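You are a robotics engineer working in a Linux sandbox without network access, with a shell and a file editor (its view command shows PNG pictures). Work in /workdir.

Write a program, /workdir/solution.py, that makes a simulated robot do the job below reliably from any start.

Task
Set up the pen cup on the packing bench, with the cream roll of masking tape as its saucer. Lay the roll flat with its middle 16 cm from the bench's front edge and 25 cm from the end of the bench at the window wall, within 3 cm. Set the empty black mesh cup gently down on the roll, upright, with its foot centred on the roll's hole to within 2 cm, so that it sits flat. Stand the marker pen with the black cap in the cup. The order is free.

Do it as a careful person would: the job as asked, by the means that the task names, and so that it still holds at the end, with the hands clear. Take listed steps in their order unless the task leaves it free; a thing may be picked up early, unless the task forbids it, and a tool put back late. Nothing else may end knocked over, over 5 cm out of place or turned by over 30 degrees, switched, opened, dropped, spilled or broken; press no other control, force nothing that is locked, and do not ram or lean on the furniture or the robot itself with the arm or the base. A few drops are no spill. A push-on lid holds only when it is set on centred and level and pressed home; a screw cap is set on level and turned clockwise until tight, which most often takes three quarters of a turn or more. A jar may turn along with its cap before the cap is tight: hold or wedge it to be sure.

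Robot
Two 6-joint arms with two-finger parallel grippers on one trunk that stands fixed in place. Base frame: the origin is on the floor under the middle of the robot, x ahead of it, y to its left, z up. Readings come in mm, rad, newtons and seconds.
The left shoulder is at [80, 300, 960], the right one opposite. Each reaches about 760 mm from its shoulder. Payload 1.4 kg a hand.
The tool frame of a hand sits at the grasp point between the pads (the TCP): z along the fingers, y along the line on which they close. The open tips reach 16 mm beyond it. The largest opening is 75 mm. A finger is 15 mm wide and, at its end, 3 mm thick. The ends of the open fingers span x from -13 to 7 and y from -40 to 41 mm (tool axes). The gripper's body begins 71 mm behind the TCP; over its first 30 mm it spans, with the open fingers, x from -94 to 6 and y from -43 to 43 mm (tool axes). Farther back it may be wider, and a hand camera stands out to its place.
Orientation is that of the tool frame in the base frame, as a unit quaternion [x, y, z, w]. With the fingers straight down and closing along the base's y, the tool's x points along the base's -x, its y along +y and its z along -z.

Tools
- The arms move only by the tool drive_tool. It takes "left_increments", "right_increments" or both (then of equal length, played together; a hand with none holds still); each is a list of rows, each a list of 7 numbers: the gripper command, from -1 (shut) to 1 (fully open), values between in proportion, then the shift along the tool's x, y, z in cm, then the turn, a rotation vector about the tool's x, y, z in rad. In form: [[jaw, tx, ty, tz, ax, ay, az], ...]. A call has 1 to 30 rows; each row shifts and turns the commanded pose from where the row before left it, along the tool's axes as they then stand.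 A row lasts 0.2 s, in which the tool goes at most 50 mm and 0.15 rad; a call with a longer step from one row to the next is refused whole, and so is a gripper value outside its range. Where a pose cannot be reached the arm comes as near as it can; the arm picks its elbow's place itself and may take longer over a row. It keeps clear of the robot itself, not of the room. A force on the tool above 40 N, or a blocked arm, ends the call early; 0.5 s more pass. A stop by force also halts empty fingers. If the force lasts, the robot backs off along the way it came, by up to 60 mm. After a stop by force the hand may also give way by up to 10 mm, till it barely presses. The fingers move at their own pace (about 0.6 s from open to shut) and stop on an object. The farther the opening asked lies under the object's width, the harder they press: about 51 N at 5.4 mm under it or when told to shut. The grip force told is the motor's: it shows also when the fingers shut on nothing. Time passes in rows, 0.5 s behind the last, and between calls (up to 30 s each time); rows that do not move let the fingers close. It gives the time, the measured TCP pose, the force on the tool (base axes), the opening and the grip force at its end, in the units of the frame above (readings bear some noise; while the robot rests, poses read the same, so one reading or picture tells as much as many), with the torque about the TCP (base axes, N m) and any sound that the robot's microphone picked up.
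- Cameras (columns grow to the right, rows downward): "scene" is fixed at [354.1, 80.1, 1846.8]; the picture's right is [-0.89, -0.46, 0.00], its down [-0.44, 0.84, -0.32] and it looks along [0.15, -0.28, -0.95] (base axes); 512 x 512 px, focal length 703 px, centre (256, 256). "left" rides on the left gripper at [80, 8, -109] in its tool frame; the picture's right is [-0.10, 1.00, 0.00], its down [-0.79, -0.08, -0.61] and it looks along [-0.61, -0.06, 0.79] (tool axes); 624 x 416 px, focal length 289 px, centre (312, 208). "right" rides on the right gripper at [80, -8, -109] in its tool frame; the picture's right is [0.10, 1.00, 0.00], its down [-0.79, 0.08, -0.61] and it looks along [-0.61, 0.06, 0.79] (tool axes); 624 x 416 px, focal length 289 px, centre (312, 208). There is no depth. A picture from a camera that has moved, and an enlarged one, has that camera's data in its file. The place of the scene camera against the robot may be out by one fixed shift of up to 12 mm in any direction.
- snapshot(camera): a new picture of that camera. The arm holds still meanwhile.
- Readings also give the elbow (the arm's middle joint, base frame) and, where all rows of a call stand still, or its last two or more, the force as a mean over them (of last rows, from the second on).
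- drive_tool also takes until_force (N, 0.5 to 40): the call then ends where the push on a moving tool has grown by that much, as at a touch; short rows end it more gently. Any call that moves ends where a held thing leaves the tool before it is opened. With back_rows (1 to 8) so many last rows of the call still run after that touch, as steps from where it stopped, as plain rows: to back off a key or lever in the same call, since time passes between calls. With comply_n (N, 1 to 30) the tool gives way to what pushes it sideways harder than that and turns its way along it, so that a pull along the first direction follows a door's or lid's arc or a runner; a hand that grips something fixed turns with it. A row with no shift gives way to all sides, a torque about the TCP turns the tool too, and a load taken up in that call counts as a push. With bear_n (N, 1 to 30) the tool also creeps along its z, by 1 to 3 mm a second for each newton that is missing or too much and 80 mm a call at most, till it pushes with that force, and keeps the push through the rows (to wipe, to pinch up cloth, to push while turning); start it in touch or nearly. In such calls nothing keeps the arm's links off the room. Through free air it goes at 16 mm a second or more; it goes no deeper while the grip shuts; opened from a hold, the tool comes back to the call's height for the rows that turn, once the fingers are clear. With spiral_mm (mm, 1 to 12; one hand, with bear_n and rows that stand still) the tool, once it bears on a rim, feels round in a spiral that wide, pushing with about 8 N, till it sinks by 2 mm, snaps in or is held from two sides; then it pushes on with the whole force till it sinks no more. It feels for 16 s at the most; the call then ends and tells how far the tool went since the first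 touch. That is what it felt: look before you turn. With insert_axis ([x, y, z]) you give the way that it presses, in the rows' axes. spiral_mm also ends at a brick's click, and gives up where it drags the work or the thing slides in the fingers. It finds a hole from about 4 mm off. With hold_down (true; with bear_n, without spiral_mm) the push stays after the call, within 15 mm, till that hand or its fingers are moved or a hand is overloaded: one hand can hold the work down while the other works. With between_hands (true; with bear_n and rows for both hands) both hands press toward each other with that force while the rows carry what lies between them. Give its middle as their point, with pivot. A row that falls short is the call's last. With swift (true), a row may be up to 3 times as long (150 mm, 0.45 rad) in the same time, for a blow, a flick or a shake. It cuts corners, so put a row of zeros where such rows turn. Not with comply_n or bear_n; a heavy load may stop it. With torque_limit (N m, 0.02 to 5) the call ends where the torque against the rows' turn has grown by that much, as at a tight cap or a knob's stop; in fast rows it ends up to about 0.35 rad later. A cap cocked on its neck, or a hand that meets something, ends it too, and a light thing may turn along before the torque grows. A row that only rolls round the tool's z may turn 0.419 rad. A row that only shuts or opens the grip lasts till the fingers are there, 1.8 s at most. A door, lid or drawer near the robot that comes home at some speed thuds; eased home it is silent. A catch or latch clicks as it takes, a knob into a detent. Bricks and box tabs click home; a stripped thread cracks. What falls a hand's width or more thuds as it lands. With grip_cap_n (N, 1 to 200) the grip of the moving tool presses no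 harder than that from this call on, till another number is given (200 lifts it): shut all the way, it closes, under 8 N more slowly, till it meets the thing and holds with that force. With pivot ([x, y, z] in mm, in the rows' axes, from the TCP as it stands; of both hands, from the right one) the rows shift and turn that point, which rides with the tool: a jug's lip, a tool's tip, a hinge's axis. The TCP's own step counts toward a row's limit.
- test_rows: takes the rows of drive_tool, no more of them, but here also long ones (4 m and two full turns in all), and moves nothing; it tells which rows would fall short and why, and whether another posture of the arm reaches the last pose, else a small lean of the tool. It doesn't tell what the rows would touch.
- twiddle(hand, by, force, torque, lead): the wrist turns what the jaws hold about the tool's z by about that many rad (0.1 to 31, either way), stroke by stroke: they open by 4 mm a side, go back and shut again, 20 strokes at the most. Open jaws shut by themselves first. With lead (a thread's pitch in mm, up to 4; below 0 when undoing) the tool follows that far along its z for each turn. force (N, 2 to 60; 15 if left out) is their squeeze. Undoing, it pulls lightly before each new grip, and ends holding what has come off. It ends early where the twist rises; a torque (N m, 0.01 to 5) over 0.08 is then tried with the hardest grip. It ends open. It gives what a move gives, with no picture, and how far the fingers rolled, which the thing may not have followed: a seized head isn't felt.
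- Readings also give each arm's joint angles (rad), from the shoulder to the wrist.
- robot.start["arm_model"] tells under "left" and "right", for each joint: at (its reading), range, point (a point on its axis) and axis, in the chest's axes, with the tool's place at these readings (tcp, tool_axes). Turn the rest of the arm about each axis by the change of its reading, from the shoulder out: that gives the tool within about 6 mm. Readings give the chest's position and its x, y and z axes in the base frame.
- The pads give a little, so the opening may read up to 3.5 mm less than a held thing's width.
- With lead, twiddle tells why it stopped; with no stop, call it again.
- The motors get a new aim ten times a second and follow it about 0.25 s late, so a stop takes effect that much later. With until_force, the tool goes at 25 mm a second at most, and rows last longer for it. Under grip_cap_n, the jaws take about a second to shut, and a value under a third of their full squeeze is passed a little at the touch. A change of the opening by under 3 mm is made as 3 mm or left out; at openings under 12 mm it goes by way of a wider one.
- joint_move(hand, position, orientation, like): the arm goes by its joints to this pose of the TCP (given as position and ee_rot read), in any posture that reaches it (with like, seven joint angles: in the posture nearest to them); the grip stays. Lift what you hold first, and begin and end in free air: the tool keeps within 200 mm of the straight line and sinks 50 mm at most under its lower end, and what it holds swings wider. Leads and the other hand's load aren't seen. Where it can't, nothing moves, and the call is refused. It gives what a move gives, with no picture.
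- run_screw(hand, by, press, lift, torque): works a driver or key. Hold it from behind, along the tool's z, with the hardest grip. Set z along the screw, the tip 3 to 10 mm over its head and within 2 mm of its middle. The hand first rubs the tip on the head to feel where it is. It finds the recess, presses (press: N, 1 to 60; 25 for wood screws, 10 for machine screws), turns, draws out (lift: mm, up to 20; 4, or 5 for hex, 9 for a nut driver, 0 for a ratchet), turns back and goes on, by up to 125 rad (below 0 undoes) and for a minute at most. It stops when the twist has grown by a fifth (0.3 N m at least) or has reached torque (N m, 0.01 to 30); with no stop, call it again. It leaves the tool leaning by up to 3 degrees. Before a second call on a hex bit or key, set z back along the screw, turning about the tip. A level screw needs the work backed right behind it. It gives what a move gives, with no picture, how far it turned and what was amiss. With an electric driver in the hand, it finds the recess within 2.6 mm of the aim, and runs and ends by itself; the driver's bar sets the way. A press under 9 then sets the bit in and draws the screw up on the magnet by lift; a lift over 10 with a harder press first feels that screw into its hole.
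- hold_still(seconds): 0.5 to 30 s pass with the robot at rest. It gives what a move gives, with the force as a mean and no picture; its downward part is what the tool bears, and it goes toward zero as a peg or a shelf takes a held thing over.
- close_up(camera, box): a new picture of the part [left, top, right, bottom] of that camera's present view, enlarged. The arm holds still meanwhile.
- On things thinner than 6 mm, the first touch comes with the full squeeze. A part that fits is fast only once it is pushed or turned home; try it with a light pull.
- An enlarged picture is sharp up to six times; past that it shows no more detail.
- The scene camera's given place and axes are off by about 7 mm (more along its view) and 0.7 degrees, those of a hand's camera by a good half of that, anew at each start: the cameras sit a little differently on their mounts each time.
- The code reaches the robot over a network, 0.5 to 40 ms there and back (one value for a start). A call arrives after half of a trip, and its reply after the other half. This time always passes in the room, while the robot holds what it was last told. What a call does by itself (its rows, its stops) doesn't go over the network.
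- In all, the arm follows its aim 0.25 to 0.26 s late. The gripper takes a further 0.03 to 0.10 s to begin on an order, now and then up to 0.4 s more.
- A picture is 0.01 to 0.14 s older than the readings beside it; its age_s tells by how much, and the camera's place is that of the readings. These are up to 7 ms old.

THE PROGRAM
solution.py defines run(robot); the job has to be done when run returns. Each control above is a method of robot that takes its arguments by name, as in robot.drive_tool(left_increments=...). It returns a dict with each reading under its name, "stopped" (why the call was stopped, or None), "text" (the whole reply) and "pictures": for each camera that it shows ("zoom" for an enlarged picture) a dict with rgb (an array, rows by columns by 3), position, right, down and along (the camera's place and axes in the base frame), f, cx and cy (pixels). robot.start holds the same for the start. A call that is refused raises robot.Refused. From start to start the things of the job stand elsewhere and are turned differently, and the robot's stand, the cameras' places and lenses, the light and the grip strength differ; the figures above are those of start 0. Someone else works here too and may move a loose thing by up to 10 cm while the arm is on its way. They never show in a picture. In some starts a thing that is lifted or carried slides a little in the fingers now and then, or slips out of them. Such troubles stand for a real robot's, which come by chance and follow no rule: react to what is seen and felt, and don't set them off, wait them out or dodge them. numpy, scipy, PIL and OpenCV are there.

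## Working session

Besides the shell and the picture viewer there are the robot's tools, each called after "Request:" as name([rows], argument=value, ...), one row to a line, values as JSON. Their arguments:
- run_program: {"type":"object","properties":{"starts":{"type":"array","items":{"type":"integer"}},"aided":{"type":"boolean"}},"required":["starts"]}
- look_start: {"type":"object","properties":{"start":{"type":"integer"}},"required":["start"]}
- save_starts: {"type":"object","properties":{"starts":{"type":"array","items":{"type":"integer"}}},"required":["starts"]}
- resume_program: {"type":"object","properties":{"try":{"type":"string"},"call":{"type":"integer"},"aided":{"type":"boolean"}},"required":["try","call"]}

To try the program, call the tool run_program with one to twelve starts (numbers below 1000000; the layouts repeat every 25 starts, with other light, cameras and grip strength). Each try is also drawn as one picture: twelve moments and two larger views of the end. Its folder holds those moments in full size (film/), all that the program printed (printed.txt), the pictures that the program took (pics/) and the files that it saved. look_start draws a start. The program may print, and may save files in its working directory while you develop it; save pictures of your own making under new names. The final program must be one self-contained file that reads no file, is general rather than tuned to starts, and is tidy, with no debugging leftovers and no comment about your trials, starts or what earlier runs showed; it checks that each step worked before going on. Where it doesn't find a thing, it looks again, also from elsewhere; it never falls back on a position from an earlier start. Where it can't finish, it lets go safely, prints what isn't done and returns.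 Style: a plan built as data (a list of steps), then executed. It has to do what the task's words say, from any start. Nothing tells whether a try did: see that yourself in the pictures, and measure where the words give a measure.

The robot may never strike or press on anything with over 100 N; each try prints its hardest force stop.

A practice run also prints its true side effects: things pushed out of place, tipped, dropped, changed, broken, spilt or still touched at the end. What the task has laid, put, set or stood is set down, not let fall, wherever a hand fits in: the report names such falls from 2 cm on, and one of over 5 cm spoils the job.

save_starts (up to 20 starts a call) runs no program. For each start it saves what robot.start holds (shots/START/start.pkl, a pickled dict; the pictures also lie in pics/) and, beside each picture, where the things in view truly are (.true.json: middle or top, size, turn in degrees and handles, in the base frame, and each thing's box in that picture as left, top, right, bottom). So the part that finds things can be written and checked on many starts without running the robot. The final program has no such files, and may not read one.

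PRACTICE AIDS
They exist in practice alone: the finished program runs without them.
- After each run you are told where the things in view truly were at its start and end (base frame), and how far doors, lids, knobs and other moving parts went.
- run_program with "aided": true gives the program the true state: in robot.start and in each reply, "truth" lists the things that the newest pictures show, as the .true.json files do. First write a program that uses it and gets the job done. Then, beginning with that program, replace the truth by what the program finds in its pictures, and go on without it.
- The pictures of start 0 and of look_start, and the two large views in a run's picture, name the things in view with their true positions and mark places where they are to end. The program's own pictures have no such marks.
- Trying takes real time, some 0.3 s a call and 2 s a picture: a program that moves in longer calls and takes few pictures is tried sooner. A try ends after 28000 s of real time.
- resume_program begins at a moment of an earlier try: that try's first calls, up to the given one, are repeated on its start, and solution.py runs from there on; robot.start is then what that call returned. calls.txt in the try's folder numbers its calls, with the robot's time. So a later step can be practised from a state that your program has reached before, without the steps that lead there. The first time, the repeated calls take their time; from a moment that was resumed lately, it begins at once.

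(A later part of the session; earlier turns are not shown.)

```bash
cd /workdir && cat src/3_bench.py
```

```text
# ---------------------------------------------------------------- the bench and the room over it

CELL, CLUTTER_HEIGHT, WALL_GAP = 5.0, 75.0, 115.0


def find_corner(view):
    """The front corner of the bench at the window wall, and the directions (back, along) away from it."""
    wood = ((view.warm > -0.17) & (view.light > -0.7)).astype(np.uint8)
    wood = cv2.morphologyEx(wood, cv2.MORPH_OPEN, np.ones((5, 5), np.uint8))
    contours = cv2.findContours(wood, cv2.RETR_EXTERNAL, cv2.CHAIN_APPROX_NONE)[0]
    if not contours:
        return None
    pixels = max(contours, key=cv2.contourArea)[:, 0].astype(float)
    pixels = pixels[view.shows(pixels)]
    points = view.on_plane(pixels, BENCH_TOP)
    points = points[np.linalg.norm(points - view.eye, axis=1) < 1800]
    if len(points) < 100:
        return None
    best = None
    for yaw in np.radians(np.arange(-20, 20.1, 0.2)):
        ways = turn(yaw * UP)[:, :2].T
        depth = points @ ways.T
        edges = np.percentile(depth, 2, axis=0)
        on_edge = np.abs(depth - edges - 1) < 2.5
        if best is None or on_edge.sum() > best[0].sum():
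            best = on_edge, depth, ways
    on_edge, depth, ways = best
    corner = BENCH_TOP * UP
    for k, way in enumerate(ways):
        if on_edge[:, k].sum() < 25 or np.ptp(depth[on_edge[:, k], 1 - k]) < 70:
            return None
        edge = np.median(depth[on_edge[:, k], k]) - 0.5 / view.scale(points.mean(0))
        # From outside an edge, the wood ends at the lower side of the slab.
        outside = max(0.0, edge - view.eye @ way)
        corner = corner + way * (edge + outside * SLAB / (view.eye[2] - BENCH_TOP))
    return corner, ways


class Bench:
    """The bench's corner, the things of the job, and a map of whatever else stands about."""

    def __init__(self, corner, ways):
        self.corner, self.ways = corner, ways
        self.things, self.pen_stands = {}, False
        cells = np.stack(np.meshgrid(np.arange(130), np.arange(150), indexing="ij"), -1)
        self.cells = corner + (cells + 0.5) * CELL @ ways
        self.free = np.full(self.cells.shape[:2], 1000.0)
        self.bare = np.zeros(self.cells.shape[:2])

    def spot(self, back, along):
        return self.corner + np.array([back, along]) @ self.ways

    def local(self, points):
        return (points - self.corner) @ self.ways.T

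    def riders(self, shape):
        """The things that go along with this one."""
        return {CUP, PEN} if shape is CUP and self.pen_stands else {shape}

    def map_clutter(self, view):
        """Marks what is neither wood, nor flat white paper, nor a thing of the job."""
        seen = view.shows(view.project(self.cells))
        for thing in self.things.values():
            view.hide(thing.skin(), 4)
        pixels = view.project(self.cells)
        warm, light = view.warm[view.index(pixels)], view.light[view.index(pixels)]
        other = view.shows(pixels) & ((warm < -0.3) | (light < -0.6))
        paper = cv2.dilate((other & (light > 0.3)).astype(np.uint8), np.ones((3, 3), np.uint8)) > 0
        standing = cv2.morphologyEx((other & ~paper).astype(np.uint8), cv2.MORPH_OPEN, np.ones((3, 3), np.uint8))
        self.free = cv2.distanceTransform(1 - standing, cv2.DIST_L2, 5) * CELL
        bare = np.pad((seen & ~paper & (standing == 0)).astype(np.uint8), 1)
        self.bare = cv2.distanceTransform(bare, cv2.DIST_L2, 5)[1:-1, 1:-1] * CELL

    @staticmethod
    def gap(points, thing):
        """The level distance of points from a thing."""
        half = level(thing.axis) * thing.shape.length / 2
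        offset = level(points - thing.middle)
        share = np.clip(offset @ half / max(half @ half, 1e-6), -1, 1)
        return np.linalg.norm(offset - share[..., None] * half, axis=-1) - thing.shape.radius

    def lack(self, points, margin, without=(), floor=None):
        """How much higher each set of points would have to be to clear everything by the margin; floor is
        the margin over the bare bench where it is another."""
        local = self.local(points)
        need = np.where(local.min(-1) > -margin, BENCH_TOP + (margin if floor is None else floor), 0.0)
        cell = np.clip((local / CELL).astype(int), 0, np.array(self.free.shape) - 1)
        crowded = (self.free[cell[..., 0], cell[..., 1]] < margin) & (local.min(-1) > 0)
        need = np.where(crowded, BENCH_TOP + CLUTTER_HEIGHT + margin, need)
        for shape, thing in self.things.items():
            if shape not in without:
                need = np.where(self.gap(points, thing) < margin, np.maximum(need, thing.top + margin), need)
        need = np.where(local[..., 1] < -WALL_GAP, 2000.0, need)
        return (need - points[..., 2]).max(-1)

    def lack_of(self, hand, pose, margin):
        """The same for a hand with its load."""
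        points = np.concatenate([*hand.hull(), *([hand.load.skin()] if hand.load else [])])
        return self.lack(pose.carry(points), margin, self.riders(hand.load.shape) if hand.load else ())

    def crowding(self, points, without=(), floor=None):
        """A cost for each set of points that grows as it comes close to something; infinite if it touches."""
        return sum(np.where(self.lack(points, margin, without, floor) > 0, cost, 0.0)
                   for margin, cost in ((3, np.inf), (8, 25), (14, 10), (22, 4)))

    def free_spots(self, shape, room):
        """Places with this much bare bench round them, away from the other things and from the roll's place."""
        spots = self.cells[::4, ::4][self.bare[::4, ::4] > room]
        clear = np.linalg.norm(spots - self.spot(FROM_FRONT, FROM_END), axis=1) > ROLL.radius + room
        for other, thing in self.things.items():
            if other is not shape:
                clear &= self.gap(spots, thing) > room
        return spots[clear]

    def route(self, hand, end, margin):
        """A path to a pose that keeps the hand and its load clear, low where it can, and in reach; None if
        there is none."""
        start, share = hand.aimed, np.linspace(0, 1, 25)
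        out = hand.outward((start.at + end.at) / 2)
        aside = np.cross(UP, out)
        bends = [a * out + b * aside + c * UP for a in (0, -60, -120, 60) for b in (0, -80, 80) for c in (0, -30)]
        turns = [turning([start.axes, end.axes], share ** timing) for timing in (1.0, 0.5, 2.0)]
        turns.append(turning([start.axes, tilted(out, 0.6), end.axes], share))
        least, best = min(2.0, hand.slack(start) - 0.1), (np.inf, None)
        for bend in bends:
            places = start.at + np.outer(share, end.at - start.at) + np.outer(np.sin(np.pi * share), bend)
            run = np.r_[0, np.cumsum(np.linalg.norm(np.diff(level(places), axis=0), axis=1) + 2)]
            for rank, axes in enumerate(turns):
                lack = np.maximum(self.lack_of(hand, Pose(places, axes), margin), 0)
                lift = (lack - 1.2 * np.abs(run[:, None] - run)).max(1)
                path = Pose(places + np.outer(lift, UP), axes)
                slack = hand.slack(path).min()
                cost = run[-1] + 4 * lift.max() + 60 * lift[[0, -1]].any() + 5 * max(0, 8 - slack) + 15 * rank
                if slack > least and cost < best[0]:
                    best = cost, Pose(np.array([*path.at, end.at]), np.array([*axes, end.axes]))
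        return best[1]


# ---------------------------------------------------------------- ways to take a thing and to put it down

@dataclass
class Grasp:
    """A way to hold a thing, from which the tool's pose follows for any place of the thing."""
    tilt: float     # of the fingers from the thing's axis (roll, cup) or from straight down (pen)
    turn: float     # about the thing's axis
    side: int       # which wall, or towards which end of the pen the camera stands
    offset: float = 0.0  # of the grip on the pen from its middle

    def pose(self, thing):
        return self.on_pen(thing) if thing.shape is PEN else self.on_wall(thing)

    def depth(self, shape):
        """How far the finger tips dip under the thing's top. A low finger follows a curved wall only a short way."""
        return 19.0 if shape is not CUP else float(np.clip(26 / np.tan(self.tilt), 6.5, 18))

    def hover(self, thing):
        """The way from the grasp to a pose clear over it."""
        return (self.depth(thing.shape) + 17) * (UP if thing.shape is PEN else thing.axis)

    def on_wall(self, thing):
        """One finger inside and one outside, with the part that dips in centred on the wall's tangent."""
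        wall, depth = 46.5 if thing.shape is ROLL else 38.0, self.depth(thing.shape)
        ahead = turn(self.turn * thing.axis) @ swing_onto(UP, thing.axis)[:, 0]
        across = np.cross(thing.axis, ahead)
        sin, cos = np.sin(self.tilt), np.cos(self.tilt)
        fingers = sin * ahead - cos * thing.axis
        back = -depth * sin / cos
        front = 12 * cos + (depth - 12 * sin) * np.tan(np.radians(42) - self.tilt)
        corner = thing.along(thing.shape.length / 2 - depth) + self.side * wall * across - (back + front) / 2 * ahead
        axes = np.c_[np.cross(across, fingers), across, fingers]
        return Pose(corner - axes @ FINGER_TIP[0], axes)

    def on_pen(self, thing):
        """Across the barrel, with the finger tips just over the bench."""
        way = self.side * thing.axis
        across = unit(np.cross(-UP, way))
        frame = turn(self.turn * way) @ np.c_[way, across, np.cross(way, across)]
        depth = PEN.radius - 3.0 - PEN_OPENING / 2 * abs(np.sin(self.turn)) * 0.8
        lowest = 16 * np.cos(self.tilt) + 6 * abs(np.sin(self.tilt))
        at = thing.middle - (self.offset + 9 * np.sin(self.tilt)) * way + (depth - lowest) * frame[:, 2]
        return Pose(at, frame @ turn([0, self.tilt, 0]))


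PEN_OPENING, PEN_GRIP = 36.0, 48.0
OPENING = {ROLL: 50.0, CUP: 40.0, PEN: PEN_OPENING}
WIDTH = {ROLL: (13.0, 26.0), CUP: (1.2, 14.0), PEN: (11.0, 22.0)}
HOVER = 36.0
# The cup's foot is hardly wider than the roll's hole. It stands firm when it is a little off the middle, so that
# one side bears well, and when the pen leans to that side.
CUP_OFFSET, CUP_FLOOR, PEN_LEAN = 9.0, 5.0, np.radians(12)


def grasps(shape, to_stand):
    """All ways to hold a thing, each with a cost. A pen that is to stand is held at an end, cap away if it can be."""
    if shape is PEN:
        return [(Grasp(np.radians(tilt), np.radians(roll), side, PEN_GRIP if to_stand else 0.0),
                 1.6 * abs(roll) + 0.3 * abs(tilt - 8) + to_stand * (1.2 * max(0, -tilt) + 35 * (side < 0)))
                for tilt in range(-14 if to_stand else -42, 31, 4) for side in (1, -1)
                for roll in (range(-16, 17, 4) if to_stand else range(-24, 25, 4))]
    best, steepest = (30, 50) if shape is ROLL else (38, 80)
    return [(Grasp(np.radians(tilt), np.radians(heading), side), 0.8 * abs(tilt - best) + (side < 0))
            for tilt in range(14, steepest + 1, 2) for heading in range(0, 360, 10) for side in (1, -1)]


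def strain(hand, pose, lift):
    """A cost for each pose that the arm has to reach, also lifted: infinite if it can't, high if it hardly can."""
    slack = np.minimum(hand.slack(pose), hand.slack(pose.moved(lift)) + 2)
    askew = 1 - np.sum(pose.heading * hand.outward(pose.at), -1)
    return np.where(slack < 4.5, np.inf, 1.5 * np.maximum(0, 16 - slack) + 6 * np.maximum(0, 8 - slack) + 4 * askew)


@dataclass
class Placing:
    """How a held thing is to end: its point anchor at the spot and its direction up pointing towards (anchor
    and up are given in the tool's frame), after coming down from so much higher."""
    anchor: np.ndarray
    up: np.ndarray
    spot: np.ndarray
    towards: np.ndarray
    lift: float

    def best(self, bench, hand, shape, near=None):
        """The cheapest pose of the tool for it, or the one turned least from a near pose, and its cost."""
        axes = turn(np.outer(np.radians(np.arange(0, 360, 5)), self.towards)) @ swing_onto(self.up, self.towards)
        if near is not None:
            axes = (swing_onto(near.axes @ self.up, self.towards) @ near.axes)[None]
        poses = Pose(self.spot - axes @ self.anchor, axes)
        cost = strain(hand, poses, self.lift * UP)
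        if near is None and np.isfinite(cost).any():
            handled = {PEN, CUP} if shape is PEN else bench.riders(shape)
            cost = cost + bench.crowding(poses.carry(hand.hull(OPENING[shape])[1]), handled)
        return poses[cost.argmin()], cost.min()


def flat_on(spot):
    """Makes the placing that stands a held roll or cup, or lays a held pen, on a spot."""
    def placing(load, was_up):
        if load.shape is PEN:
            up = unit(was_up - (was_up @ load.axis) * load.axis)
            return Placing(load.middle - PEN.radius * up, up, spot, UP, HOVER)
        return Placing(load.along(-load.shape.length / 2), load.axis, spot, UP, HOVER + 8)
    return placing


def into(cup, way):
    """Makes the placing that stands a held pen on the middle of the cup's floor, leaning in a level direction."""
    def placing(load, _):
        down = np.sign(load.axis @ load.middle) * load.axis
        return Placing(load.middle + PEN.length / 2 * down, -down, cup.foot + CUP_FLOOR * UP,
                       np.cos(PEN_LEAN) * UP + np.sin(PEN_LEAN) * way, CUP.length + 26)
    return placing
```

```bash
cd /workdir && cat src/4_job.py
```

```text
# ---------------------------------------------------------------- the job

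RESTS = {  # how each thing may have come to rest: range of its tilt, range of its height over the bench, samples
    ROLL: (((0, 0), (0, 0), 50000), ((4, 25), (0, 0), 250000)),
    CUP: (((0, 0), (0, 25), 50000), ((4, 35), (0, 8), 300000), ((90, 90), (0, 0), 300000),
          ((35, 88), (0, 12), 600000)),
    PEN: (((90, 90), (0, 0), 900000), ((70, 110), (0, 25), 1500000)),
}
LEVEL, ANY_WAY = (0.001, 0.001, 0.05), 0.05


class Job:
    def __init__(self, robot):
        self.robot = robot
        self.right, self.left = Hand(robot, "right"), Hand(robot, "left")
        self.hands = self.right, self.left
        self.bench = None
        self.scene_shift = np.zeros(3)
        self.wood = None

    @property
    def things(self):
        return self.bench.things

    # -- looking

    def scene(self, box=None):
        """The scene camera's view, or a part of it enlarged, with the arms masked."""
        if box is None:
            picture = self.robot.snapshot(camera="scene")["pictures"]["scene"]
        else:
            picture = self.robot.close_up(camera="scene", box=box)["pictures"]["zoom"]
        view = View(picture, self.wood)
        view.eye = view.eye + self.scene_shift
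        self.wood = self.wood or view.wood
        for hand in self.hands:
            hand.hide_from(view)
        return view

    def close_up(self, view, point, size=85.0):
        half = max(43, int(size * view.scale(point)))
        x, y = np.clip(view.project(point), half, [view.width - half, view.height - half]).astype(int).tolist()
        return self.scene([x - half, y - half, x + half, y + half])

    def mask_cup(self, view, shape):
        if shape is ROLL and CUP in self.things:
            view.hide(self.things[CUP].skin(), 2)

    def seek_in_scene(self, view, shape):
        """Looks for a thing anywhere on the bench, and measures it in an enlarged picture."""
        self.mask_cup(view, shape)
        best = Thing(shape, np.zeros(3), UP)
        for tilts, lift, count in RESTS[shape]:
            swing = np.array(LEVEL if tilts[0] == tilts[1] else ANY_WAY)
            places = strewn(shape, self.bench.spot(250, 270), 330, tilts, count, lift)
            rough = view.search(shape, *places, shift=(10, 10, 6), swing=2 * swing)
            if rough.quality > 0.6 * shape.sure:
                close = self.close_up(view, rough.middle)
                self.mask_cup(close, shape)
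                found = close.search_near(rough, (1.5, 1.5, 5), ANY_WAY, 2000)
                flat = close.search_near(found.levelled(), (1.5, 1.5, 5), np.array(LEVEL), 2000)
                found = flat if flat.quality > found.quality - 0.1 else found
                if found.quality > best.quality + 0.08:
                    best = found
            if best.quality > shape.sure + 0.17:
                break
        return best if best.sure else None

    def seek_by_hand(self, shape):
        """Looks for a thing with the hands' cameras, from several places."""
        for hand, back, along in ((self.right, 130, 110), (self.right, 300, 130), (self.right, 200, 300),
                                  (self.left, 110, 420), (self.left, 260, 330)):
            spot = self.bench.spot(back, along)
            out = hand.outward(spot)
            try:
                self.travel(hand, Pose(spot - 130 * out + 175 * UP, tilted(out, np.radians(32))), 40)
            except Trouble:
                continue
            view = hand.look()
            self.mask_cup(view, shape)
            self.park(hand)
            for tilts, lift, count in RESTS[shape]:
                found = view.search_near(view.search(shape, *strewn(shape, spot, 150, tilts, count // 2, lift)), 3.0)
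                if found.quality > shape.sure + 0.1 and abs(found.top - BENCH_TOP) < 160:
                    return found
        return None

    def find_bench(self):
        found = find_corner(self.scene())
        for hand in self.hands:
            found = found or find_corner(hand.look())
        if found is None:
            raise Trouble("the bench's edges are not to be seen")
        self.bench = Bench(*found)
        view = self.scene()
        roll = self.seek_in_scene(view, ROLL)
        if roll and roll.tilt < 0.1:
            # The roll's known size tells how high the camera is over the bench.
            self.scene_shift = (BENCH_TOP + ROLL.length / 2 - roll.middle[2]) * UP
            self.bench = Bench(*(find_corner(self.scene()) or found))

    def find_pen_in_cup(self, view):
        cup, count = self.things[CUP], 60000
        ends = [cup.along(height) + level(unit(level(RANDOM.normal(size=(count, 3)))) * 30
                                          * RANDOM.uniform(size=(count, 1)) ** 0.4) for height in (-45, 49)]
        rising = unit(ends[1] - ends[0])
        axes = rising * RANDOM.choice([-1, 1], (count, 1))
        pen = self.close_up(view, cup.middle, 100).search(PEN, ends[0] + rising * PEN.length / 2, axes, 3.0, 0.05)
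        return pen if pen.quality > 0.4 else None

    def survey(self):
        """Takes the hands out of the way and finds everything anew."""
        for hand in self.hands:
            self.park(hand)
        if self.bench is None:
            self.find_bench()
        known, self.bench.things = self.things, {}
        self.bench.pen_stands = False
        view = self.scene()
        try:
            for shape in (CUP, ROLL, PEN):
                found = self.seek_in_scene(view.copy(), shape)
                if shape is PEN and not (found and self.bench.gap(found.middle, self.things[CUP]) > 0):
                    found = self.find_pen_in_cup(view)
                    self.bench.pen_stands = found is not None
                found = found or self.seek_by_hand(shape)
                if found is None:
                    raise Trouble(f"the {shape.name} is not to be found")
                self.things[shape] = found
            for shape in (ROLL, CUP, PEN):
                self.settle(self.things[shape], view.eye)
        finally:
            self.bench.things = {**known, **self.things}
        self.bench.map_clutter(view)

    def settle(self, thing, eye=None):
        """Notes a thing's place. One that is all but level is level, and as high as what bears it: that is
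        surer than its size in a picture, so it is moved to that height along the line from the eye."""
        axis, middle, roll = thing.axis, thing.middle, self.things[ROLL]
        if angle_between(axis, thing.levelled().axis) < (0.1 if thing.shape is PEN else 0.035):
            axis = thing.levelled().axis
            on_roll = thing.shape is not ROLL and self.bench.gap(middle, roll) < -8
            rise = BENCH_TOP + on_roll * ROLL.length + half_height(thing.shape, axis) - middle[2]
            middle = middle + rise * (UP if eye is None else (eye - middle) / (eye - middle)[2])
        self.things[thing.shape] = Thing(thing.shape, middle, axis)

    def recheck(self, shapes):
        """Checks in the scene camera, as far as the arms let it see, that things are where they were, and
        follows those that were moved. Tells which of them it saw."""
        view, saw = self.scene(), set()
        for hand in self.hands:
            if hand.load:
                view.hide(hand.held.skin(), 5)
        for shape in (shape for shape in (CUP, PEN, ROLL) if shape in shapes):
            if CUP in shapes:
                self.mask_cup(view, shape)
            known, swing = self.things[shape], 2 * np.array(LEVEL)
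            fit = view.refine(known, (5, 5, 0.5), swing)
            if fit.quality < shape.sure + 0.15:
                tilts, lift = np.degrees([known.tilt] * 2), (0, 25 * (shape is CUP))
                places = strewn(shape, known.middle, 125, tilts, 200000 if shape is PEN else 30000, lift)
                other = view.search(shape, *places, shift=(10, 10, 2), swing=swing)
                if other.quality > max(shape.sure + 0.1, fit.quality + 0.2) and other.share > 0.4:
                    fit = other
            if fit.sure:
                saw.add(shape)
                if norm(fit.middle - known.middle) > 6 or angle_between(fit.axis, known.axis) > 0.1:
                    print(f"the {shape.name} has been moved by {norm(fit.middle - known.middle):.0f} mm")
                    self.settle(fit, view.eye)
            elif fit.share > 0.7 and fit.quality < 0.6 * shape.sure:
                raise Trouble(f"the {shape.name} is no longer where it was")
        return saw

    def sight(self, view, shape, spread):
        """Finds a resting thing in the view of a hand's camera."""
        known = self.things[shape]
        self.mask_cup(view, shape)
        swing = (0.004, 0.004, 0.04) if shape is PEN else min(0.03, spread / 250)
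        seen = view.search_near(known, (spread, spread, min(spread, 7.0)), swing)
        if not seen.sure:
            tilts, count = np.degrees([known.tilt] * 2), 600000 if shape is PEN else 60000
            rough = view.search(shape, *strewn(shape, known.middle, 120, tilts, count, (-8, 8)), swing=swing)
            seen = view.search_near(rough, 3.0, swing)
        if not seen.sure:
            raise Trouble(f"the hand doesn't see the {shape.name}")
        return seen

    def home_in(self, hand, shape, spread, trust):
        """Ties the hand's frame to a thing if it is seen within trust of its known place. If not, the thing
        has been moved: it is followed, and False is told."""
        seen, known = self.sight(hand.look(), shape, spread), self.things[shape]
        stays = not seen.apart(known, trust)
        if not stays:
            print(f"the {shape.name} has been moved by {norm(seen.middle - known.middle):.0f} mm")
            self.settle(seen)
        hand.match(seen, self.things[shape])
        return stays

    def check_load(self, hand):
        """Makes sure that the thing is still in the fingers, and measures how it sits there now."""
        shape = hand.load.shape
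        if hand.opening < WIDTH[shape][0]:
            raise Trouble(f"the {shape.name} has slipped out of the fingers")
        view = hand.look()
        seen = view.search_near(hand.held, 2.5, 0.03, 6000)
        if seen.quality < 0.8 * shape.sure:
            seen = view.search_near(hand.held, 8.0, 0.15, 60000)
        if seen.quality >= 0.8 * shape.sure:
            hand.hold(seen)
        return view

    # -- moving about

    def travel(self, hand, end, margin, pace=32.0):
        for share in (1.0, 0.75, 0.55):
            path = self.bench.route(hand, end, share * margin)
            if path:
                hand.follow(path, pace)
                return
        raise Trouble(f"there is no clear way for the {hand.name} hand")

    def raised(self, hand, pose, margin):
        """The pose, lifted as far as is needed to keep the hand and its load clear of everything."""
        return pose.moved(max(0.0, self.bench.lack_of(hand, pose, margin)) * UP)

    def park(self, hand):
        if hand.parked:
            return
        axes = tilted(np.array([1.0, 0, 0]), 0.5)
        rest = Pose(hand.base + [250, -10 * hand.side, 45] - hand.bias, axes @ hand.twist)
        if self.bench is None:
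            risen = hand.pose.moved(max(0.0, BENCH_TOP + 125 - hand.pose.at[2]) * UP)
            hand.follow(Pose(np.array([risen.at, rest.at]), np.array([risen.axes, rest.axes])))
        else:
            self.travel(hand, rest, 28)
        if norm(hand.read.at - hand.aim.at) > 9:
            hand.aim = hand.read
        hand.parked = True

    # -- taking and putting

    def choose(self, shape, placing_for, hands, to_stand):
        """The cheapest hand and grasp with which the thing can be both taken and put."""
        thing = self.things[shape]
        ways = grasps(shape, to_stand)
        each = [grasp.pose(thing) for grasp, _ in ways]
        poses = Pose(np.array([pose.at for pose in each]), np.array([pose.axes for pose in each]))
        hovers = np.array([grasp.hover(thing) for grasp, _ in ways])
        best = np.inf, None, None
        for hand in hands:
            costs = np.array([cost for _, cost in ways]) + strain(hand, poses, hovers) + 10 * (hand is self.left)
            able = np.flatnonzero(np.isfinite(costs))
            tips, rest = hand.hull(OPENING[shape])
            costs[able] += self.bench.crowding(poses[able].carry(rest), {shape}, 8.0)
            costs[able] += self.bench.crowding(poses[able].carry(tips), {shape}, -5.0)
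            for k in np.argsort(costs):
                if costs[k] >= best[0]:
                    break
                back = poses.axes[k].T
                load = Thing(shape, back @ (thing.middle - poses.at[k]), back @ thing.axis)
                cost = costs[k] + placing_for(load, back @ UP).best(self.bench, hand, shape)[1]
                if cost < best[0]:
                    best = cost, hand, ways[k][0]
        return best[1:]

    def stand_off(self, hand, thing, pose, margin, farther):
        """A pose short of a grasp, within reach, from which the camera shows the whole thing."""
        out = hand.outward(pose.at)
        if thing.shape is PEN:
            shift, axes = 70 * UP - 20 * out - 10 * pose.heading, pose.axes
        else:
            back, up = (55, 65) if thing.shape is ROLL else (95, 42)
            shift = up * UP - back * pose.heading
            axes = tilted(pose.heading, min(angle_between(pose.axes[:, 2], -UP), np.radians(48)))
        start = pose.at + farther * (0.3 * UP - out)
        offs = [self.raised(hand, Pose(start + share * shift, turn(lean * np.cross(out, UP)) @ axes), margin)
                for lean in (0.0, 0.15, 0.3, 0.5) for share in (1.0, 0.75)]
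        return next((off for off in offs if hand.slack(off) > 5), offs[-1])

    def first_sight(self, hand, shape, grasp):
        """Ties the hand's frame to a thing from short of the grasp; False if the thing has been moved. Unless
        the hand sees it where it is known to be, a later picture of the scene has to show it still there."""
        thing = self.things[shape]
        margin, spread = (26, 8.0) if hand.matched else (38, 18.0)
        for farther in (0, 65, 130):
            self.travel(hand, self.stand_off(hand, thing, grasp.pose(thing), margin, farther), margin)
            view = hand.look()
            saw = self.recheck(self.things)
            if self.things[shape] is not thing:
                return False
            seen = self.sight(view, shape, spread)
            if shape in saw or hand.matched and not seen.apart(thing, 20):
                hand.match(seen, thing)
                return True
        raise Trouble(f"the cameras disagree about the {shape.name}")

    def approach(self, shape, placing_for, to_stand):
        """Brings a hand over a thing, by sight. Tells the hand, the pose for the grasp and the one over it."""
        for _ in range(4):
            hand, grasp = self.choose(shape, placing_for, self.hands, to_stand)
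            if hand is None:
                raise Trouble(f"no hand can take the {shape.name} where it is")
            other = self.left if hand is self.right else self.right
            self.park(other)
            if other.matched and not hand.matched:
                hand.bias, hand.matched = other.bias.copy(), True
            hand.set_jaw(OPENING[shape])
            if not self.first_sight(hand, shape, grasp):
                continue
            thing, grasp = self.things[shape], self.choose(shape, placing_for, (hand,), to_stand)[1]
            if grasp is None:
                continue
            pose = grasp.pose(thing)
            over = pose.moved(grasp.hover(thing))
            self.travel(hand, over, 12, 16.0)
            hand.reach(over, 4.0)
            if self.home_in(hand, shape, 4.0, 14):
                return hand, pose, over
        raise Trouble(f"the {shape.name} doesn't stay put")

    def take(self, shape, placing_for, to_stand=False):
        hand, pose, over = self.approach(shape, placing_for, to_stand)
        thing = self.things[shape]
        if shape is not PEN and thing.tilt > 0.1:
            hand.reach(over, 2.0)
            hand.reach(pose)
        elif hand.sink(pose.moved(10 * UP), 0.0) > 6:
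            raise Trouble(f"the fingers met something over the {shape.name}")
        if not self.home_in(hand, shape, 2.5, 9):
            raise Trouble(f"the {shape.name} is not between the fingers")
        miss = level(pose.at - hand.pose.at)
        if norm(miss) > 4:
            hand.reach(Pose(hand.pose.at + miss, pose.axes), 3.0, tries=2)
        if hand.sink(pose, 4.0 if shape is PEN else 0.0) > 6:
            raise Trouble(f"the fingers met something over the {shape.name}")
        hand.set_jaw(0.0)
        low, high = WIDTH[shape]
        if not low < hand.opening < high:
            raise Trouble(f"the fingers missed the {shape.name}")
        hand.hold(thing)
        was_up = hand.pose.axes.T @ UP
        hand.put_back = lambda: flat_on(level(thing.middle) + thing.skin()[:, 2].min() * UP)(hand.load, was_up)
        hand.reach(hand.pose.moved(24 * UP - 4 * hand.outward(pose.at)), 5.0, 6.0)
        self.check_load(hand)
        return hand, was_up

    def carry(self, hand, placing):
        """Brings the load low over its place."""
        pose, cost = placing.best(self.bench, hand, hand.load.shape)
        if not np.isfinite(cost):
            raise Trouble(f"the {hand.load.shape.name} can't be put down as it is held")
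        over = self.raised(hand, pose.moved(30 * UP), 20)
        self.travel(hand, over, 30, 16.0)
        hand.reach(over, 4.0)

    def lower(self, hand, placing):
        """Lowers the load until its place bears it."""
        shape = hand.load.shape
        pose, _ = placing.best(self.bench, hand, shape, near=hand.pose)
        hand.reach(Pose(level(pose.at) + max(hand.pose.at[2], pose.at[2] + 16) * UP, pose.axes), 2.0)
        if hand.sink(pose) > 10:
            raise Trouble(f"the {shape.name} met something on its way down")

    def release(self, hand):
        """Opens the fingers and draws them off what they held."""
        thing = hand.held
        self.things[thing.shape], hand.load = thing, None
        if thing.shape is PEN and abs(thing.axis[2]) > 0.7:
            hand.set_jaw(46.0)
            hand.reach(hand.pose.moved(32 * UP - 12 * hand.pose.heading), 6.0, 6.0)
            hand.reach(hand.pose.moved(10 * UP - 60 * hand.pose.heading), 8.0)
        else:
            hand.set_jaw(hand.opening + 15)
            hand.reach(hand.pose.moved(HOVER * UP), 6.0, 6.0)

    def shift(self, shape, spot_of):
        """Takes a thing and puts it down flat at the spot that spot_of tells."""
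        hand, was_up = self.take(shape, lambda load, up: flat_on(spot_of())(load, up))
        others = set(self.things) - self.bench.riders(shape)
        self.recheck(others)
        for _ in range(3):
            spot = spot_of()
            self.carry(hand, flat_on(spot)(hand.load, was_up))
            self.check_load(hand)
            self.recheck(others)
            if norm(spot_of() - spot) < 15:
                self.lower(hand, flat_on(spot_of())(hand.load, was_up))
                self.release(hand)
                return
        raise Trouble(f"the place for the {shape.name} doesn't stay put")

    def give_up_load(self, hand):
        """Puts what the hand holds back where it came from, or else down where it is."""
        try:
            self.carry(hand, hand.put_back())
            self.lower(hand, hand.put_back())
        except Trouble:
            if hand.opening >= WIDTH[hand.load.shape][0]:
                hand.sink(hand.pose.moved((BENCH_TOP - hand.held.skin()[:, 2].min()) * UP))
        self.release(hand)

    def make_safe(self):
        """After trouble: puts down what a hand still holds, and draws the fingers clear."""
        for hand in (hand for hand in self.hands if not hand.parked):
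            try:
                if hand.load and hand.opening >= WIDTH[hand.load.shape][0]:
                    self.give_up_load(hand)
                else:
                    if hand.load:
                        self.things[hand.load.shape], hand.load = hand.held, None
                    hand.set_jaw(max(hand.opening, 30.0))
                    hand.reach(hand.pose.moved(HOVER * UP), 8.0, 6.0)
            except Trouble as trouble:
                hand.load = None
                print(trouble)

    # -- the steps

    def roll_spot(self):
        spot = self.bench.spot(FROM_FRONT, FROM_END)
        for shape in self.in_the_way():
            raise Trouble(f"the {shape.name} is in the roll's way")
        return spot

    def in_the_way(self):
        spot = self.bench.spot(FROM_FRONT, FROM_END)
        return [shape for shape in (PEN, CUP) if self.bench.gap(spot, self.things[shape]) < ROLL.radius + 4]

    def set_aside(self, shape):
        thing = self.things[shape]
        spots = self.bench.free_spots(shape, 75.0 if shape is PEN else 55.0)
        if not len(spots):
            raise Trouble(f"there is no room to put the {shape.name} aside")
        reach = np.linalg.norm(level(spots - self.right.base), axis=1)
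        spot = spots[np.argmin(np.linalg.norm(spots - thing.middle, axis=1) + 3 * np.maximum(0, reach - 470))]
        self.shift(shape, lambda: spot)

    def roll_lies(self):
        roll = self.things[ROLL]
        return roll.tilt < 0.07 and norm(level(roll.middle - self.bench.spot(FROM_FRONT, FROM_END))) < 18

    def lay_roll(self):
        roll = self.things[ROLL]
        covering = [shape for shape in (PEN, CUP) if self.bench.gap(roll.middle, self.things[shape]) < ROLL.radius - 8]
        blocking = [shape for shape in covering + self.in_the_way() if shape is CUP or not self.bench.pen_stands]
        if blocking:
            self.set_aside(blocking[0])
        else:
            self.shift(ROLL, self.roll_spot)

    def cup_sits(self):
        offset = self.things[CUP].foot - self.things[ROLL].along(ROLL.length / 2)
        if self.things[CUP].tilt > 0.06:
            return False
        return norm(offset) < 18.5 if self.bench.pen_stands else norm(offset) < 16.5 and offset @ self.bench.ways[0] > 3

    def set_cup(self):
        if not self.bench.pen_stands and self.bench.gap(self.things[ROLL].middle, self.things[PEN]) < CUP.radius + 4:
            self.set_aside(PEN)
        else:
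            self.shift(CUP, lambda: self.things[ROLL].along(ROLL.length / 2) + CUP_OFFSET * self.bench.ways[0])

    def into_cup(self, load, was_up=None):
        cup = self.things[CUP]
        return into(cup, unit(level(cup.middle - self.things[ROLL].middle)))(load, was_up)

    def stand_pen(self):
        if self.choose(PEN, self.into_cup, self.hands, True)[0] is None:
            self.set_aside(PEN)
            return
        hand, _ = self.take(PEN, self.into_cup, to_stand=True)
        self.recheck({CUP})
        placing = self.into_cup(hand.load)
        pose, cost = placing.best(self.bench, hand, PEN)
        if not np.isfinite(cost):
            raise Trouble("the pen can't be stood up as it is held")
        before = self.raised(hand, pose.moved(8 * UP - 100 * pose.heading), 18)
        self.travel(hand, before, 28, 14.0)
        self.check_load(hand)
        if not self.home_in(hand, CUP, 8.0, 28):
            raise Trouble("the cup is no longer on the roll")
        placing = self.into_cup(hand.load)
        pose, _ = placing.best(self.bench, hand, PEN, near=hand.pose)
        over = pose.moved(placing.lift * UP)
        hand.reach(Pose(level(hand.pose.at) + over.at[2] * UP, pose.axes), 5.0, 16.0)
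        self.check_load(hand)
        pose, _ = self.into_cup(hand.load).best(self.bench, hand, PEN, near=hand.pose)
        hand.reach(pose.moved(placing.lift * UP), 3.0, 14.0)
        self.lower(hand, self.into_cup(hand.load))
        self.release(hand)


@dataclass
class Step:
    name: str
    done: Callable[[], bool]
    do: Callable[[], None]
    tries: int = 7


def run(robot):
    job = Job(robot)
    plan = [
        Step("lay the roll at its place", job.roll_lies, job.lay_roll),
        Step("set the cup on the roll", job.cup_sits, job.set_cup),
        Step("stand the pen in the cup", lambda: job.bench.pen_stands, job.stand_pen),
    ]
    left, blind = plan, 0
    while blind < 3:
        try:
            job.survey()
            left, blind = [step for step in plan if not step.done()], 0
            if not left or left[0].tries == 0:
                break
            left[0].tries -= 1
            print(left[0].name)
            left[0].do()
        except (Trouble, robot.Refused) as trouble:
            print(trouble)
            blind += 1
            job.make_safe()
    for step in left:
        print("not done:", step.name)
    if not left:
        print("all done")
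```

```bash
cd /workdir && cat src/2_hand.py; cat build.sh
```

```text
# ---------------------------------------------------------------- the arms

UPPER_ARM, FOREARM, ELBOW_BEND, WRIST_LINK = 264.0, 252.1, 0.24, 74.0
WRIST = np.array([-44.0, 0.0, -166.5])
FULL_OPENING = 75.0
FINGER_TIP = np.array([[6, 0, 16], [6, 3, 16], [-6, 0, 16], [-6, 3, 16]], float)
FINGER_BLADE = np.array([[6, 7, -11], [-22, 6, -2], [6, 14, -27], [-40, 12, -25], [6, 21, -42], [6, 25, -58],
                         [6, 0, -58], [-60, 18, -45], [-60, 0, -45], [-90, 22, -60], [-90, 0, -60]], float)
PALM = np.array([[x, y, z] for x in (8, -44, -94) for y in (-48, 0, 48) for z in (-62, -92)], float)
HOUSING = np.array([[x, y, z] for x, y in ((-10, 0), (-44, 34), (-44, -34), (-78, 0)) for z in (-125, -165, -205)]
                   + [[-135, 0, -165], [-135, 0, -205]], float)
CAMERA = np.array([[x, y, z] for x in (74, 108) for y in (-23, 23) for z in (-100, -136)] + [[35, 0, -128]], float)


@dataclass
class Pose:
    """The place and the axes (columns) of a tool, or of many."""
    at: np.ndarray
    axes: np.ndarray

    def __getitem__(self, index):
        return Pose(self.at[index], self.axes[index])

    def moved(self, shift):
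        return Pose(self.at + shift, self.axes)

    def carry(self, points):
        """Points given in the tool's frame, in the base frame."""
        return self.at[..., None, :] + points @ np.swapaxes(self.axes, -1, -2)

    @property
    def heading(self):
        """The level direction in which the fingers lean, or would if they were raised."""
        return unit(np.cross(self.axes[..., 1], UP))


def tilted(heading, tilt):
    """The tool's axes with the fingers raised by tilt from straight down towards a level heading."""
    across = np.cross(UP, heading)
    fingers = np.sin(tilt) * heading - np.cos(tilt) * UP
    return np.c_[np.cross(across, fingers), across, fingers]


def turning(stages, share):
    """The axes at these shares of an even turn through the stages."""
    return Slerp(np.linspace(0, 1, len(stages)), Rotation.from_matrix(stages))(share).as_matrix()


def both_fingers(points, opening):
    points = points + [0, opening / 2, 0]
    return points, points * [1, -1, 1]


def finger_edges(opening):
    """The fingers' outline as the hand's camera sees it: points, tangents and inward directions."""
    strokes = (((6, 0.6, 14.4), (6, 1.9, 14.4), 3, (0, 0, -1)), ((6, 2.8, 12.4), (6, 7.2, -12.1), 10, (0, -1, 0)),
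               ((6, 7.2, -12.1), (6, 20, -42.7), 10, (0, -1, 0)), ((-8, -0.3, 12.3), (-40, 1, -25.7), 12, (0, 1, 0)))
    points = np.concatenate([np.linspace(a, b, n) for a, b, n, _ in strokes])
    tangents = np.concatenate([np.tile(unit(np.subtract(b, a)), (n, 1)) for a, b, n, _ in strokes])
    inward = np.concatenate([np.tile(way, (n, 1)) for _, _, n, way in strokes])
    return (np.concatenate(both_fingers(points, opening)), np.concatenate(both_fingers(tangents, 0)),
            np.concatenate(both_fingers(inward, 0)))


class Hand:
    """One arm. Its poses are told in the scene camera's frame; aim and read are in the robot's own."""

    def __init__(self, robot, name):
        self.robot, self.name = robot, name
        self.side = 1 if name == "left" else -1
        self.base = np.array(robot.start["chest position"]) + [60, 300 * self.side, 0]
        self.bias, self.twist, self.matched = np.zeros(3), np.eye(3), False
        self.mounts, self.wood = [], None
        self.jaw, self.parked = 1.0, False
        self.load = self.put_back = None
        self.note(robot.start)
        self.aim = self.read
        self.make_view(robot.start["pictures"][name])

    def note(self, reply):
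        self.read = Pose(np.array(reply[self.name + "_position"], float),
                         Rotation.from_quat(reply[self.name + "_ee_rot"]).as_matrix())
        self.opening = reply[self.name + "_opening"]
        self.bearing = reply[self.name + "_wrist_force"][2]
        self.elbow = np.array(reply[self.name + "_elbow"], float)

    @property
    def pose(self):
        return Pose(self.read.at - self.bias, self.read.axes @ self.twist)

    @property
    def aimed(self):
        return Pose(self.aim.at - self.bias, self.aim.axes @ self.twist)

    def as_read(self, pose):
        return Pose(pose.at + self.bias, pose.axes @ self.twist.T)

    def outward(self, point):
        return unit(level(point - self.base))

    def joint_slack(self, read):
        """How far poses keep from the arm's limits, in mm of reach or hundredths of a rad."""
        wrist = read.at + read.axes @ WRIST - self.base
        out = unit(level(wrist))
        x, z = read.axes[..., 0], read.axes[..., 2]
        swing = np.arcsin(np.clip(np.sum(z * np.cross(UP, out), -1), -1, 1))
        pitch = np.arctan2(np.sum(z * out, -1), z[..., 2]) % (2 * np.pi)
        unrolled = np.cos(pitch)[..., None] * out - np.sin(pitch)[..., None] * UP
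        roll = np.arctan2(np.sum(x * np.cross(z, unrolled), -1), np.sum(x * unrolled, -1))
        ahead = np.sum(wrist * out, -1) - 20 - WRIST_LINK * np.sin(pitch)
        above = wrist[..., 2] - WRIST_LINK * np.cos(pitch)
        stretch = np.hypot(ahead, above)
        fold = np.arccos(np.clip((stretch ** 2 - UPPER_ARM ** 2 - FOREARM ** 2) / (2 * UPPER_ARM * FOREARM), -1, 1))
        shoulder = np.arctan2(ahead, above) - np.arctan2(FOREARM * np.sin(fold), UPPER_ARM + FOREARM * np.cos(fold))
        angles = np.min([1.536 - np.abs(pitch - shoulder - fold - ELBOW_BEND), 1.536 - np.abs(swing),
                         2.059 - np.abs(roll), 2.7 - fold, shoulder + 0.75], 0)
        return np.minimum(UPPER_ARM + FOREARM - stretch, 100 * angles)

    def slack(self, pose):
        return self.joint_slack(self.as_read(pose))

    # -- moving

    def play(self, rows):
        reply = self.robot.drive_tool(**{self.name + "_increments": np.array(rows, float).tolist()})
        self.note(reply)
        self.parked = False
        if reply["stopped"]:
            self.aim = self.read
            raise Trouble(f"the {self.name} hand was stopped: {reply['stopped']}")

    def drive(self, aims, pace):
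        """Leads the aim through these poses (as read), easing in and out, at most pace mm a row."""
        places = np.array([self.aim.at, *aims.at])
        turns = Rotation.from_matrix([self.aim.axes, *aims.axes])
        effort = np.maximum(np.linalg.norm(np.diff(places, axis=0), axis=1) / pace,
                            (turns[1:] * turns[:-1].inv()).magnitude() / 0.11)
        clock = np.r_[0, np.cumsum(effort + 1e-6)]
        count = int(np.ceil(clock[-1])) + (2 if clock[-1] > 1.5 else 0)
        speeds = np.minimum(1, np.minimum(np.arange(1, count + 1), np.arange(count, 0, -1)) / 3)
        times = np.minimum(np.cumsum(speeds) / speeds.sum(), 1) * clock[-1]
        steps = Pose(np.transpose([np.interp(times, clock, column) for column in places.T]),
                     Slerp(clock, turns)(times).as_matrix())
        least = min(1.0, self.joint_slack(self.aim) - 0.1)
        for _ in range(30):
            beyond = self.joint_slack(steps) < least
            steps.at[beyond] -= unit(steps.at[beyond] + steps.axes[beyond] @ WRIST - self.base)
        if beyond.any():
            raise Trouble(f"the {self.name} arm can't reach that far")
        for first in range(0, count, 30):
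            rows = []
            for k in range(first, min(count, first + 30)):
                back = self.aim.axes.T
                rows.append([self.jaw, *(back @ (steps.at[k] - self.aim.at) / 10), *rotvec_of(back @ steps.axes[k])])
                self.aim = steps[k]
            self.play(rows)

    def follow(self, path, pace=30.0):
        self.drive(self.as_read(path), pace)

    def nudge(self, shift, swing=np.zeros(3), pace=8.0):
        self.drive(Pose(np.array([self.aim.at + shift]), np.array([turn(swing) @ self.aim.axes])), pace)

    def reach(self, pose, within=2.0, pace=10.0, tries=5):
        """Goes straight to a near pose, and trims the aim until the soft joints have really got there."""
        for attempt in range(tries):
            miss, swing = pose.at - self.pose.at, rotvec_of(pose.axes @ self.pose.axes.T)
            if norm(miss) < within and norm(swing) < 0.012 * within:
                return
            if attempt and norm(self.aim.at - self.read.at) > 30:
                break
            self.nudge(miss, swing, pace)
        if norm(pose.at - self.pose.at) > within + 7:
            raise Trouble(f"the {self.name} hand doesn't get where it is sent")

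    def sink(self, pose, near=4.0):
        """Comes down on a pose in short steps, and tells how far over it the tool has come to rest. Friction in
        the joints halts it now and then, so a halt is a touch only this near the pose or under a clear load."""
        lost = 0.0
        for _ in range(45):
            miss, swing = pose.at - self.pose.at, rotvec_of(pose.axes @ self.pose.axes.T)
            high = -miss[2]
            loaded = self.bearing > 5 or self.read.at[2] - self.aim.at[2] > 26
            if high < 0.8 or lost > 4 and (high < near or loaded):
                return high
            step = min(12.0, max(0.6 * high, min(high + 0.7, 3.0)))
            trim = 0.5 * (high > 4)
            self.nudge(np.clip(trim * level(miss), -2, 2) - step * UP, trim * swing, pace=5.0)
            gone = high + pose.at[2] - self.pose.at[2]
            lost = lost + step - gone if gone < 0.4 * step else 0.0
        raise Trouble(f"the {self.name} hand doesn't come down")

    def set_jaw(self, opening):
        self.jaw = 2 * opening / FULL_OPENING - 1
        self.play([[self.jaw, 0, 0, 0, 0, 0, 0]] * 2)

    # -- what it is made of and what it holds

    def hull(self, opening=None):
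        """Points of the hand in the tool's frame: the finger tips, and all the rest."""
        opening = self.opening if opening is None else opening
        return (np.concatenate(both_fingers(FINGER_TIP, opening)),
                np.concatenate([*both_fingers(FINGER_BLADE, opening), PALM, HOUSING, CAMERA]))

    def hold(self, thing):
        pose = self.pose
        self.load = Thing(thing.shape, pose.axes.T @ (thing.middle - pose.at), pose.axes.T @ thing.axis)

    @property
    def held(self):
        pose = self.pose
        return Thing(self.load.shape, pose.at + pose.axes @ self.load.middle, pose.axes @ self.load.axis)

    def hide_from(self, view):
        """Masks this arm in the scene camera's view."""
        pose = self.pose
        margin = (6 if self.matched else 25) * view.scale(pose.at)
        fingers = np.concatenate(both_fingers(np.r_[FINGER_TIP, FINGER_BLADE], self.opening))
        for part in (fingers, np.r_[PALM, HOUSING], CAMERA):
            view.hide(pose.carry(part), margin)
        wrist = pose.carry(WRIST[None])[0]
        view.hide([wrist, wrist - WRIST_LINK * pose.axes[:, 2], self.elbow - self.bias], margin + 40 * view.scale(wrist))

    # -- its camera

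    def look(self):
        return self.make_view(self.robot.snapshot(camera=self.name)["pictures"][self.name])

    def make_view(self, picture):
        view = View(picture, self.wood)
        self.wood = view.wood
        if len(self.mounts) < 5 and self.opening > 30 and self.load is None:
            self.find_mount(view)
        mount = np.median(self.mounts, 0) if self.mounts else np.zeros(3)
        pose, back = self.pose, self.read.axes.T
        view.eye = pose.at + pose.axes @ (back @ (view.eye - self.read.at) - mount)
        view.axes = pose.axes @ back @ view.axes
        for finger in both_fingers(np.r_[FINGER_TIP, FINGER_BLADE], self.opening):
            view.hide(pose.carry(finger))
        view.hide(pose.carry(np.r_[PALM, [[6, -45, -52], [6, 45, -52]]]))
        return view

    def find_mount(self, view):
        """Measures how the camera sits, from where its picture shows the open fingers."""
        points, tangents, inward = finger_edges(self.opening)
        points, tangents, inward = self.read.carry(points), tangents @ self.read.axes.T, inward @ self.read.axes.T
        cues = np.full(len(points), DARK)
        shifts = RANDOM.normal(size=(5000, 3)) * 4.5
        maps = cv2.GaussianBlur(view.cues[DARK], (0, 0), 1.5)[None]
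        shift = shifts[view.contrast(points + shifts[:, None], tangents, inward, cues, maps, 3).argmax()]
        for reach in (6, 4, 3, 2, 2):
            _, offset, weight, slope = view.pull(points + shift, tangents, inward, cues, reach)
            shift = shift + robust_step(slope, offset, weight, np.eye(3) / 30, shift, 1.0)
        if np.mean(weight * (np.abs(offset) < 1.2)) > 0.72:
            self.mounts.append(self.read.axes.T @ shift)

    def match(self, seen, known):
        """Corrects this arm's frame so that a thing seen by its camera falls where it is known to be."""
        pose = self.pose
        lying = abs(known.axis[2]) < 0.5
        swing = swing_onto(*(level(thing.axis) if lying else thing.axis for thing in (seen, known)))
        self.bias = self.bias + pose.at + swing @ (seen.middle - pose.at) - known.middle
        self.twist = self.read.axes.T @ swing @ pose.axes
        self.matched = True


#!/bin/bash
cd /workdir; cat src/1_see.py src/2_hand.py src/3_bench.py src/4_job.py > dev/sol.py; cp dev/sol.py solution.py
if [ "$1" = dev ]; then cat dev/hook.py $2 >> solution.py; fi
python3 -c "import solution" && wc -l solution.py
```

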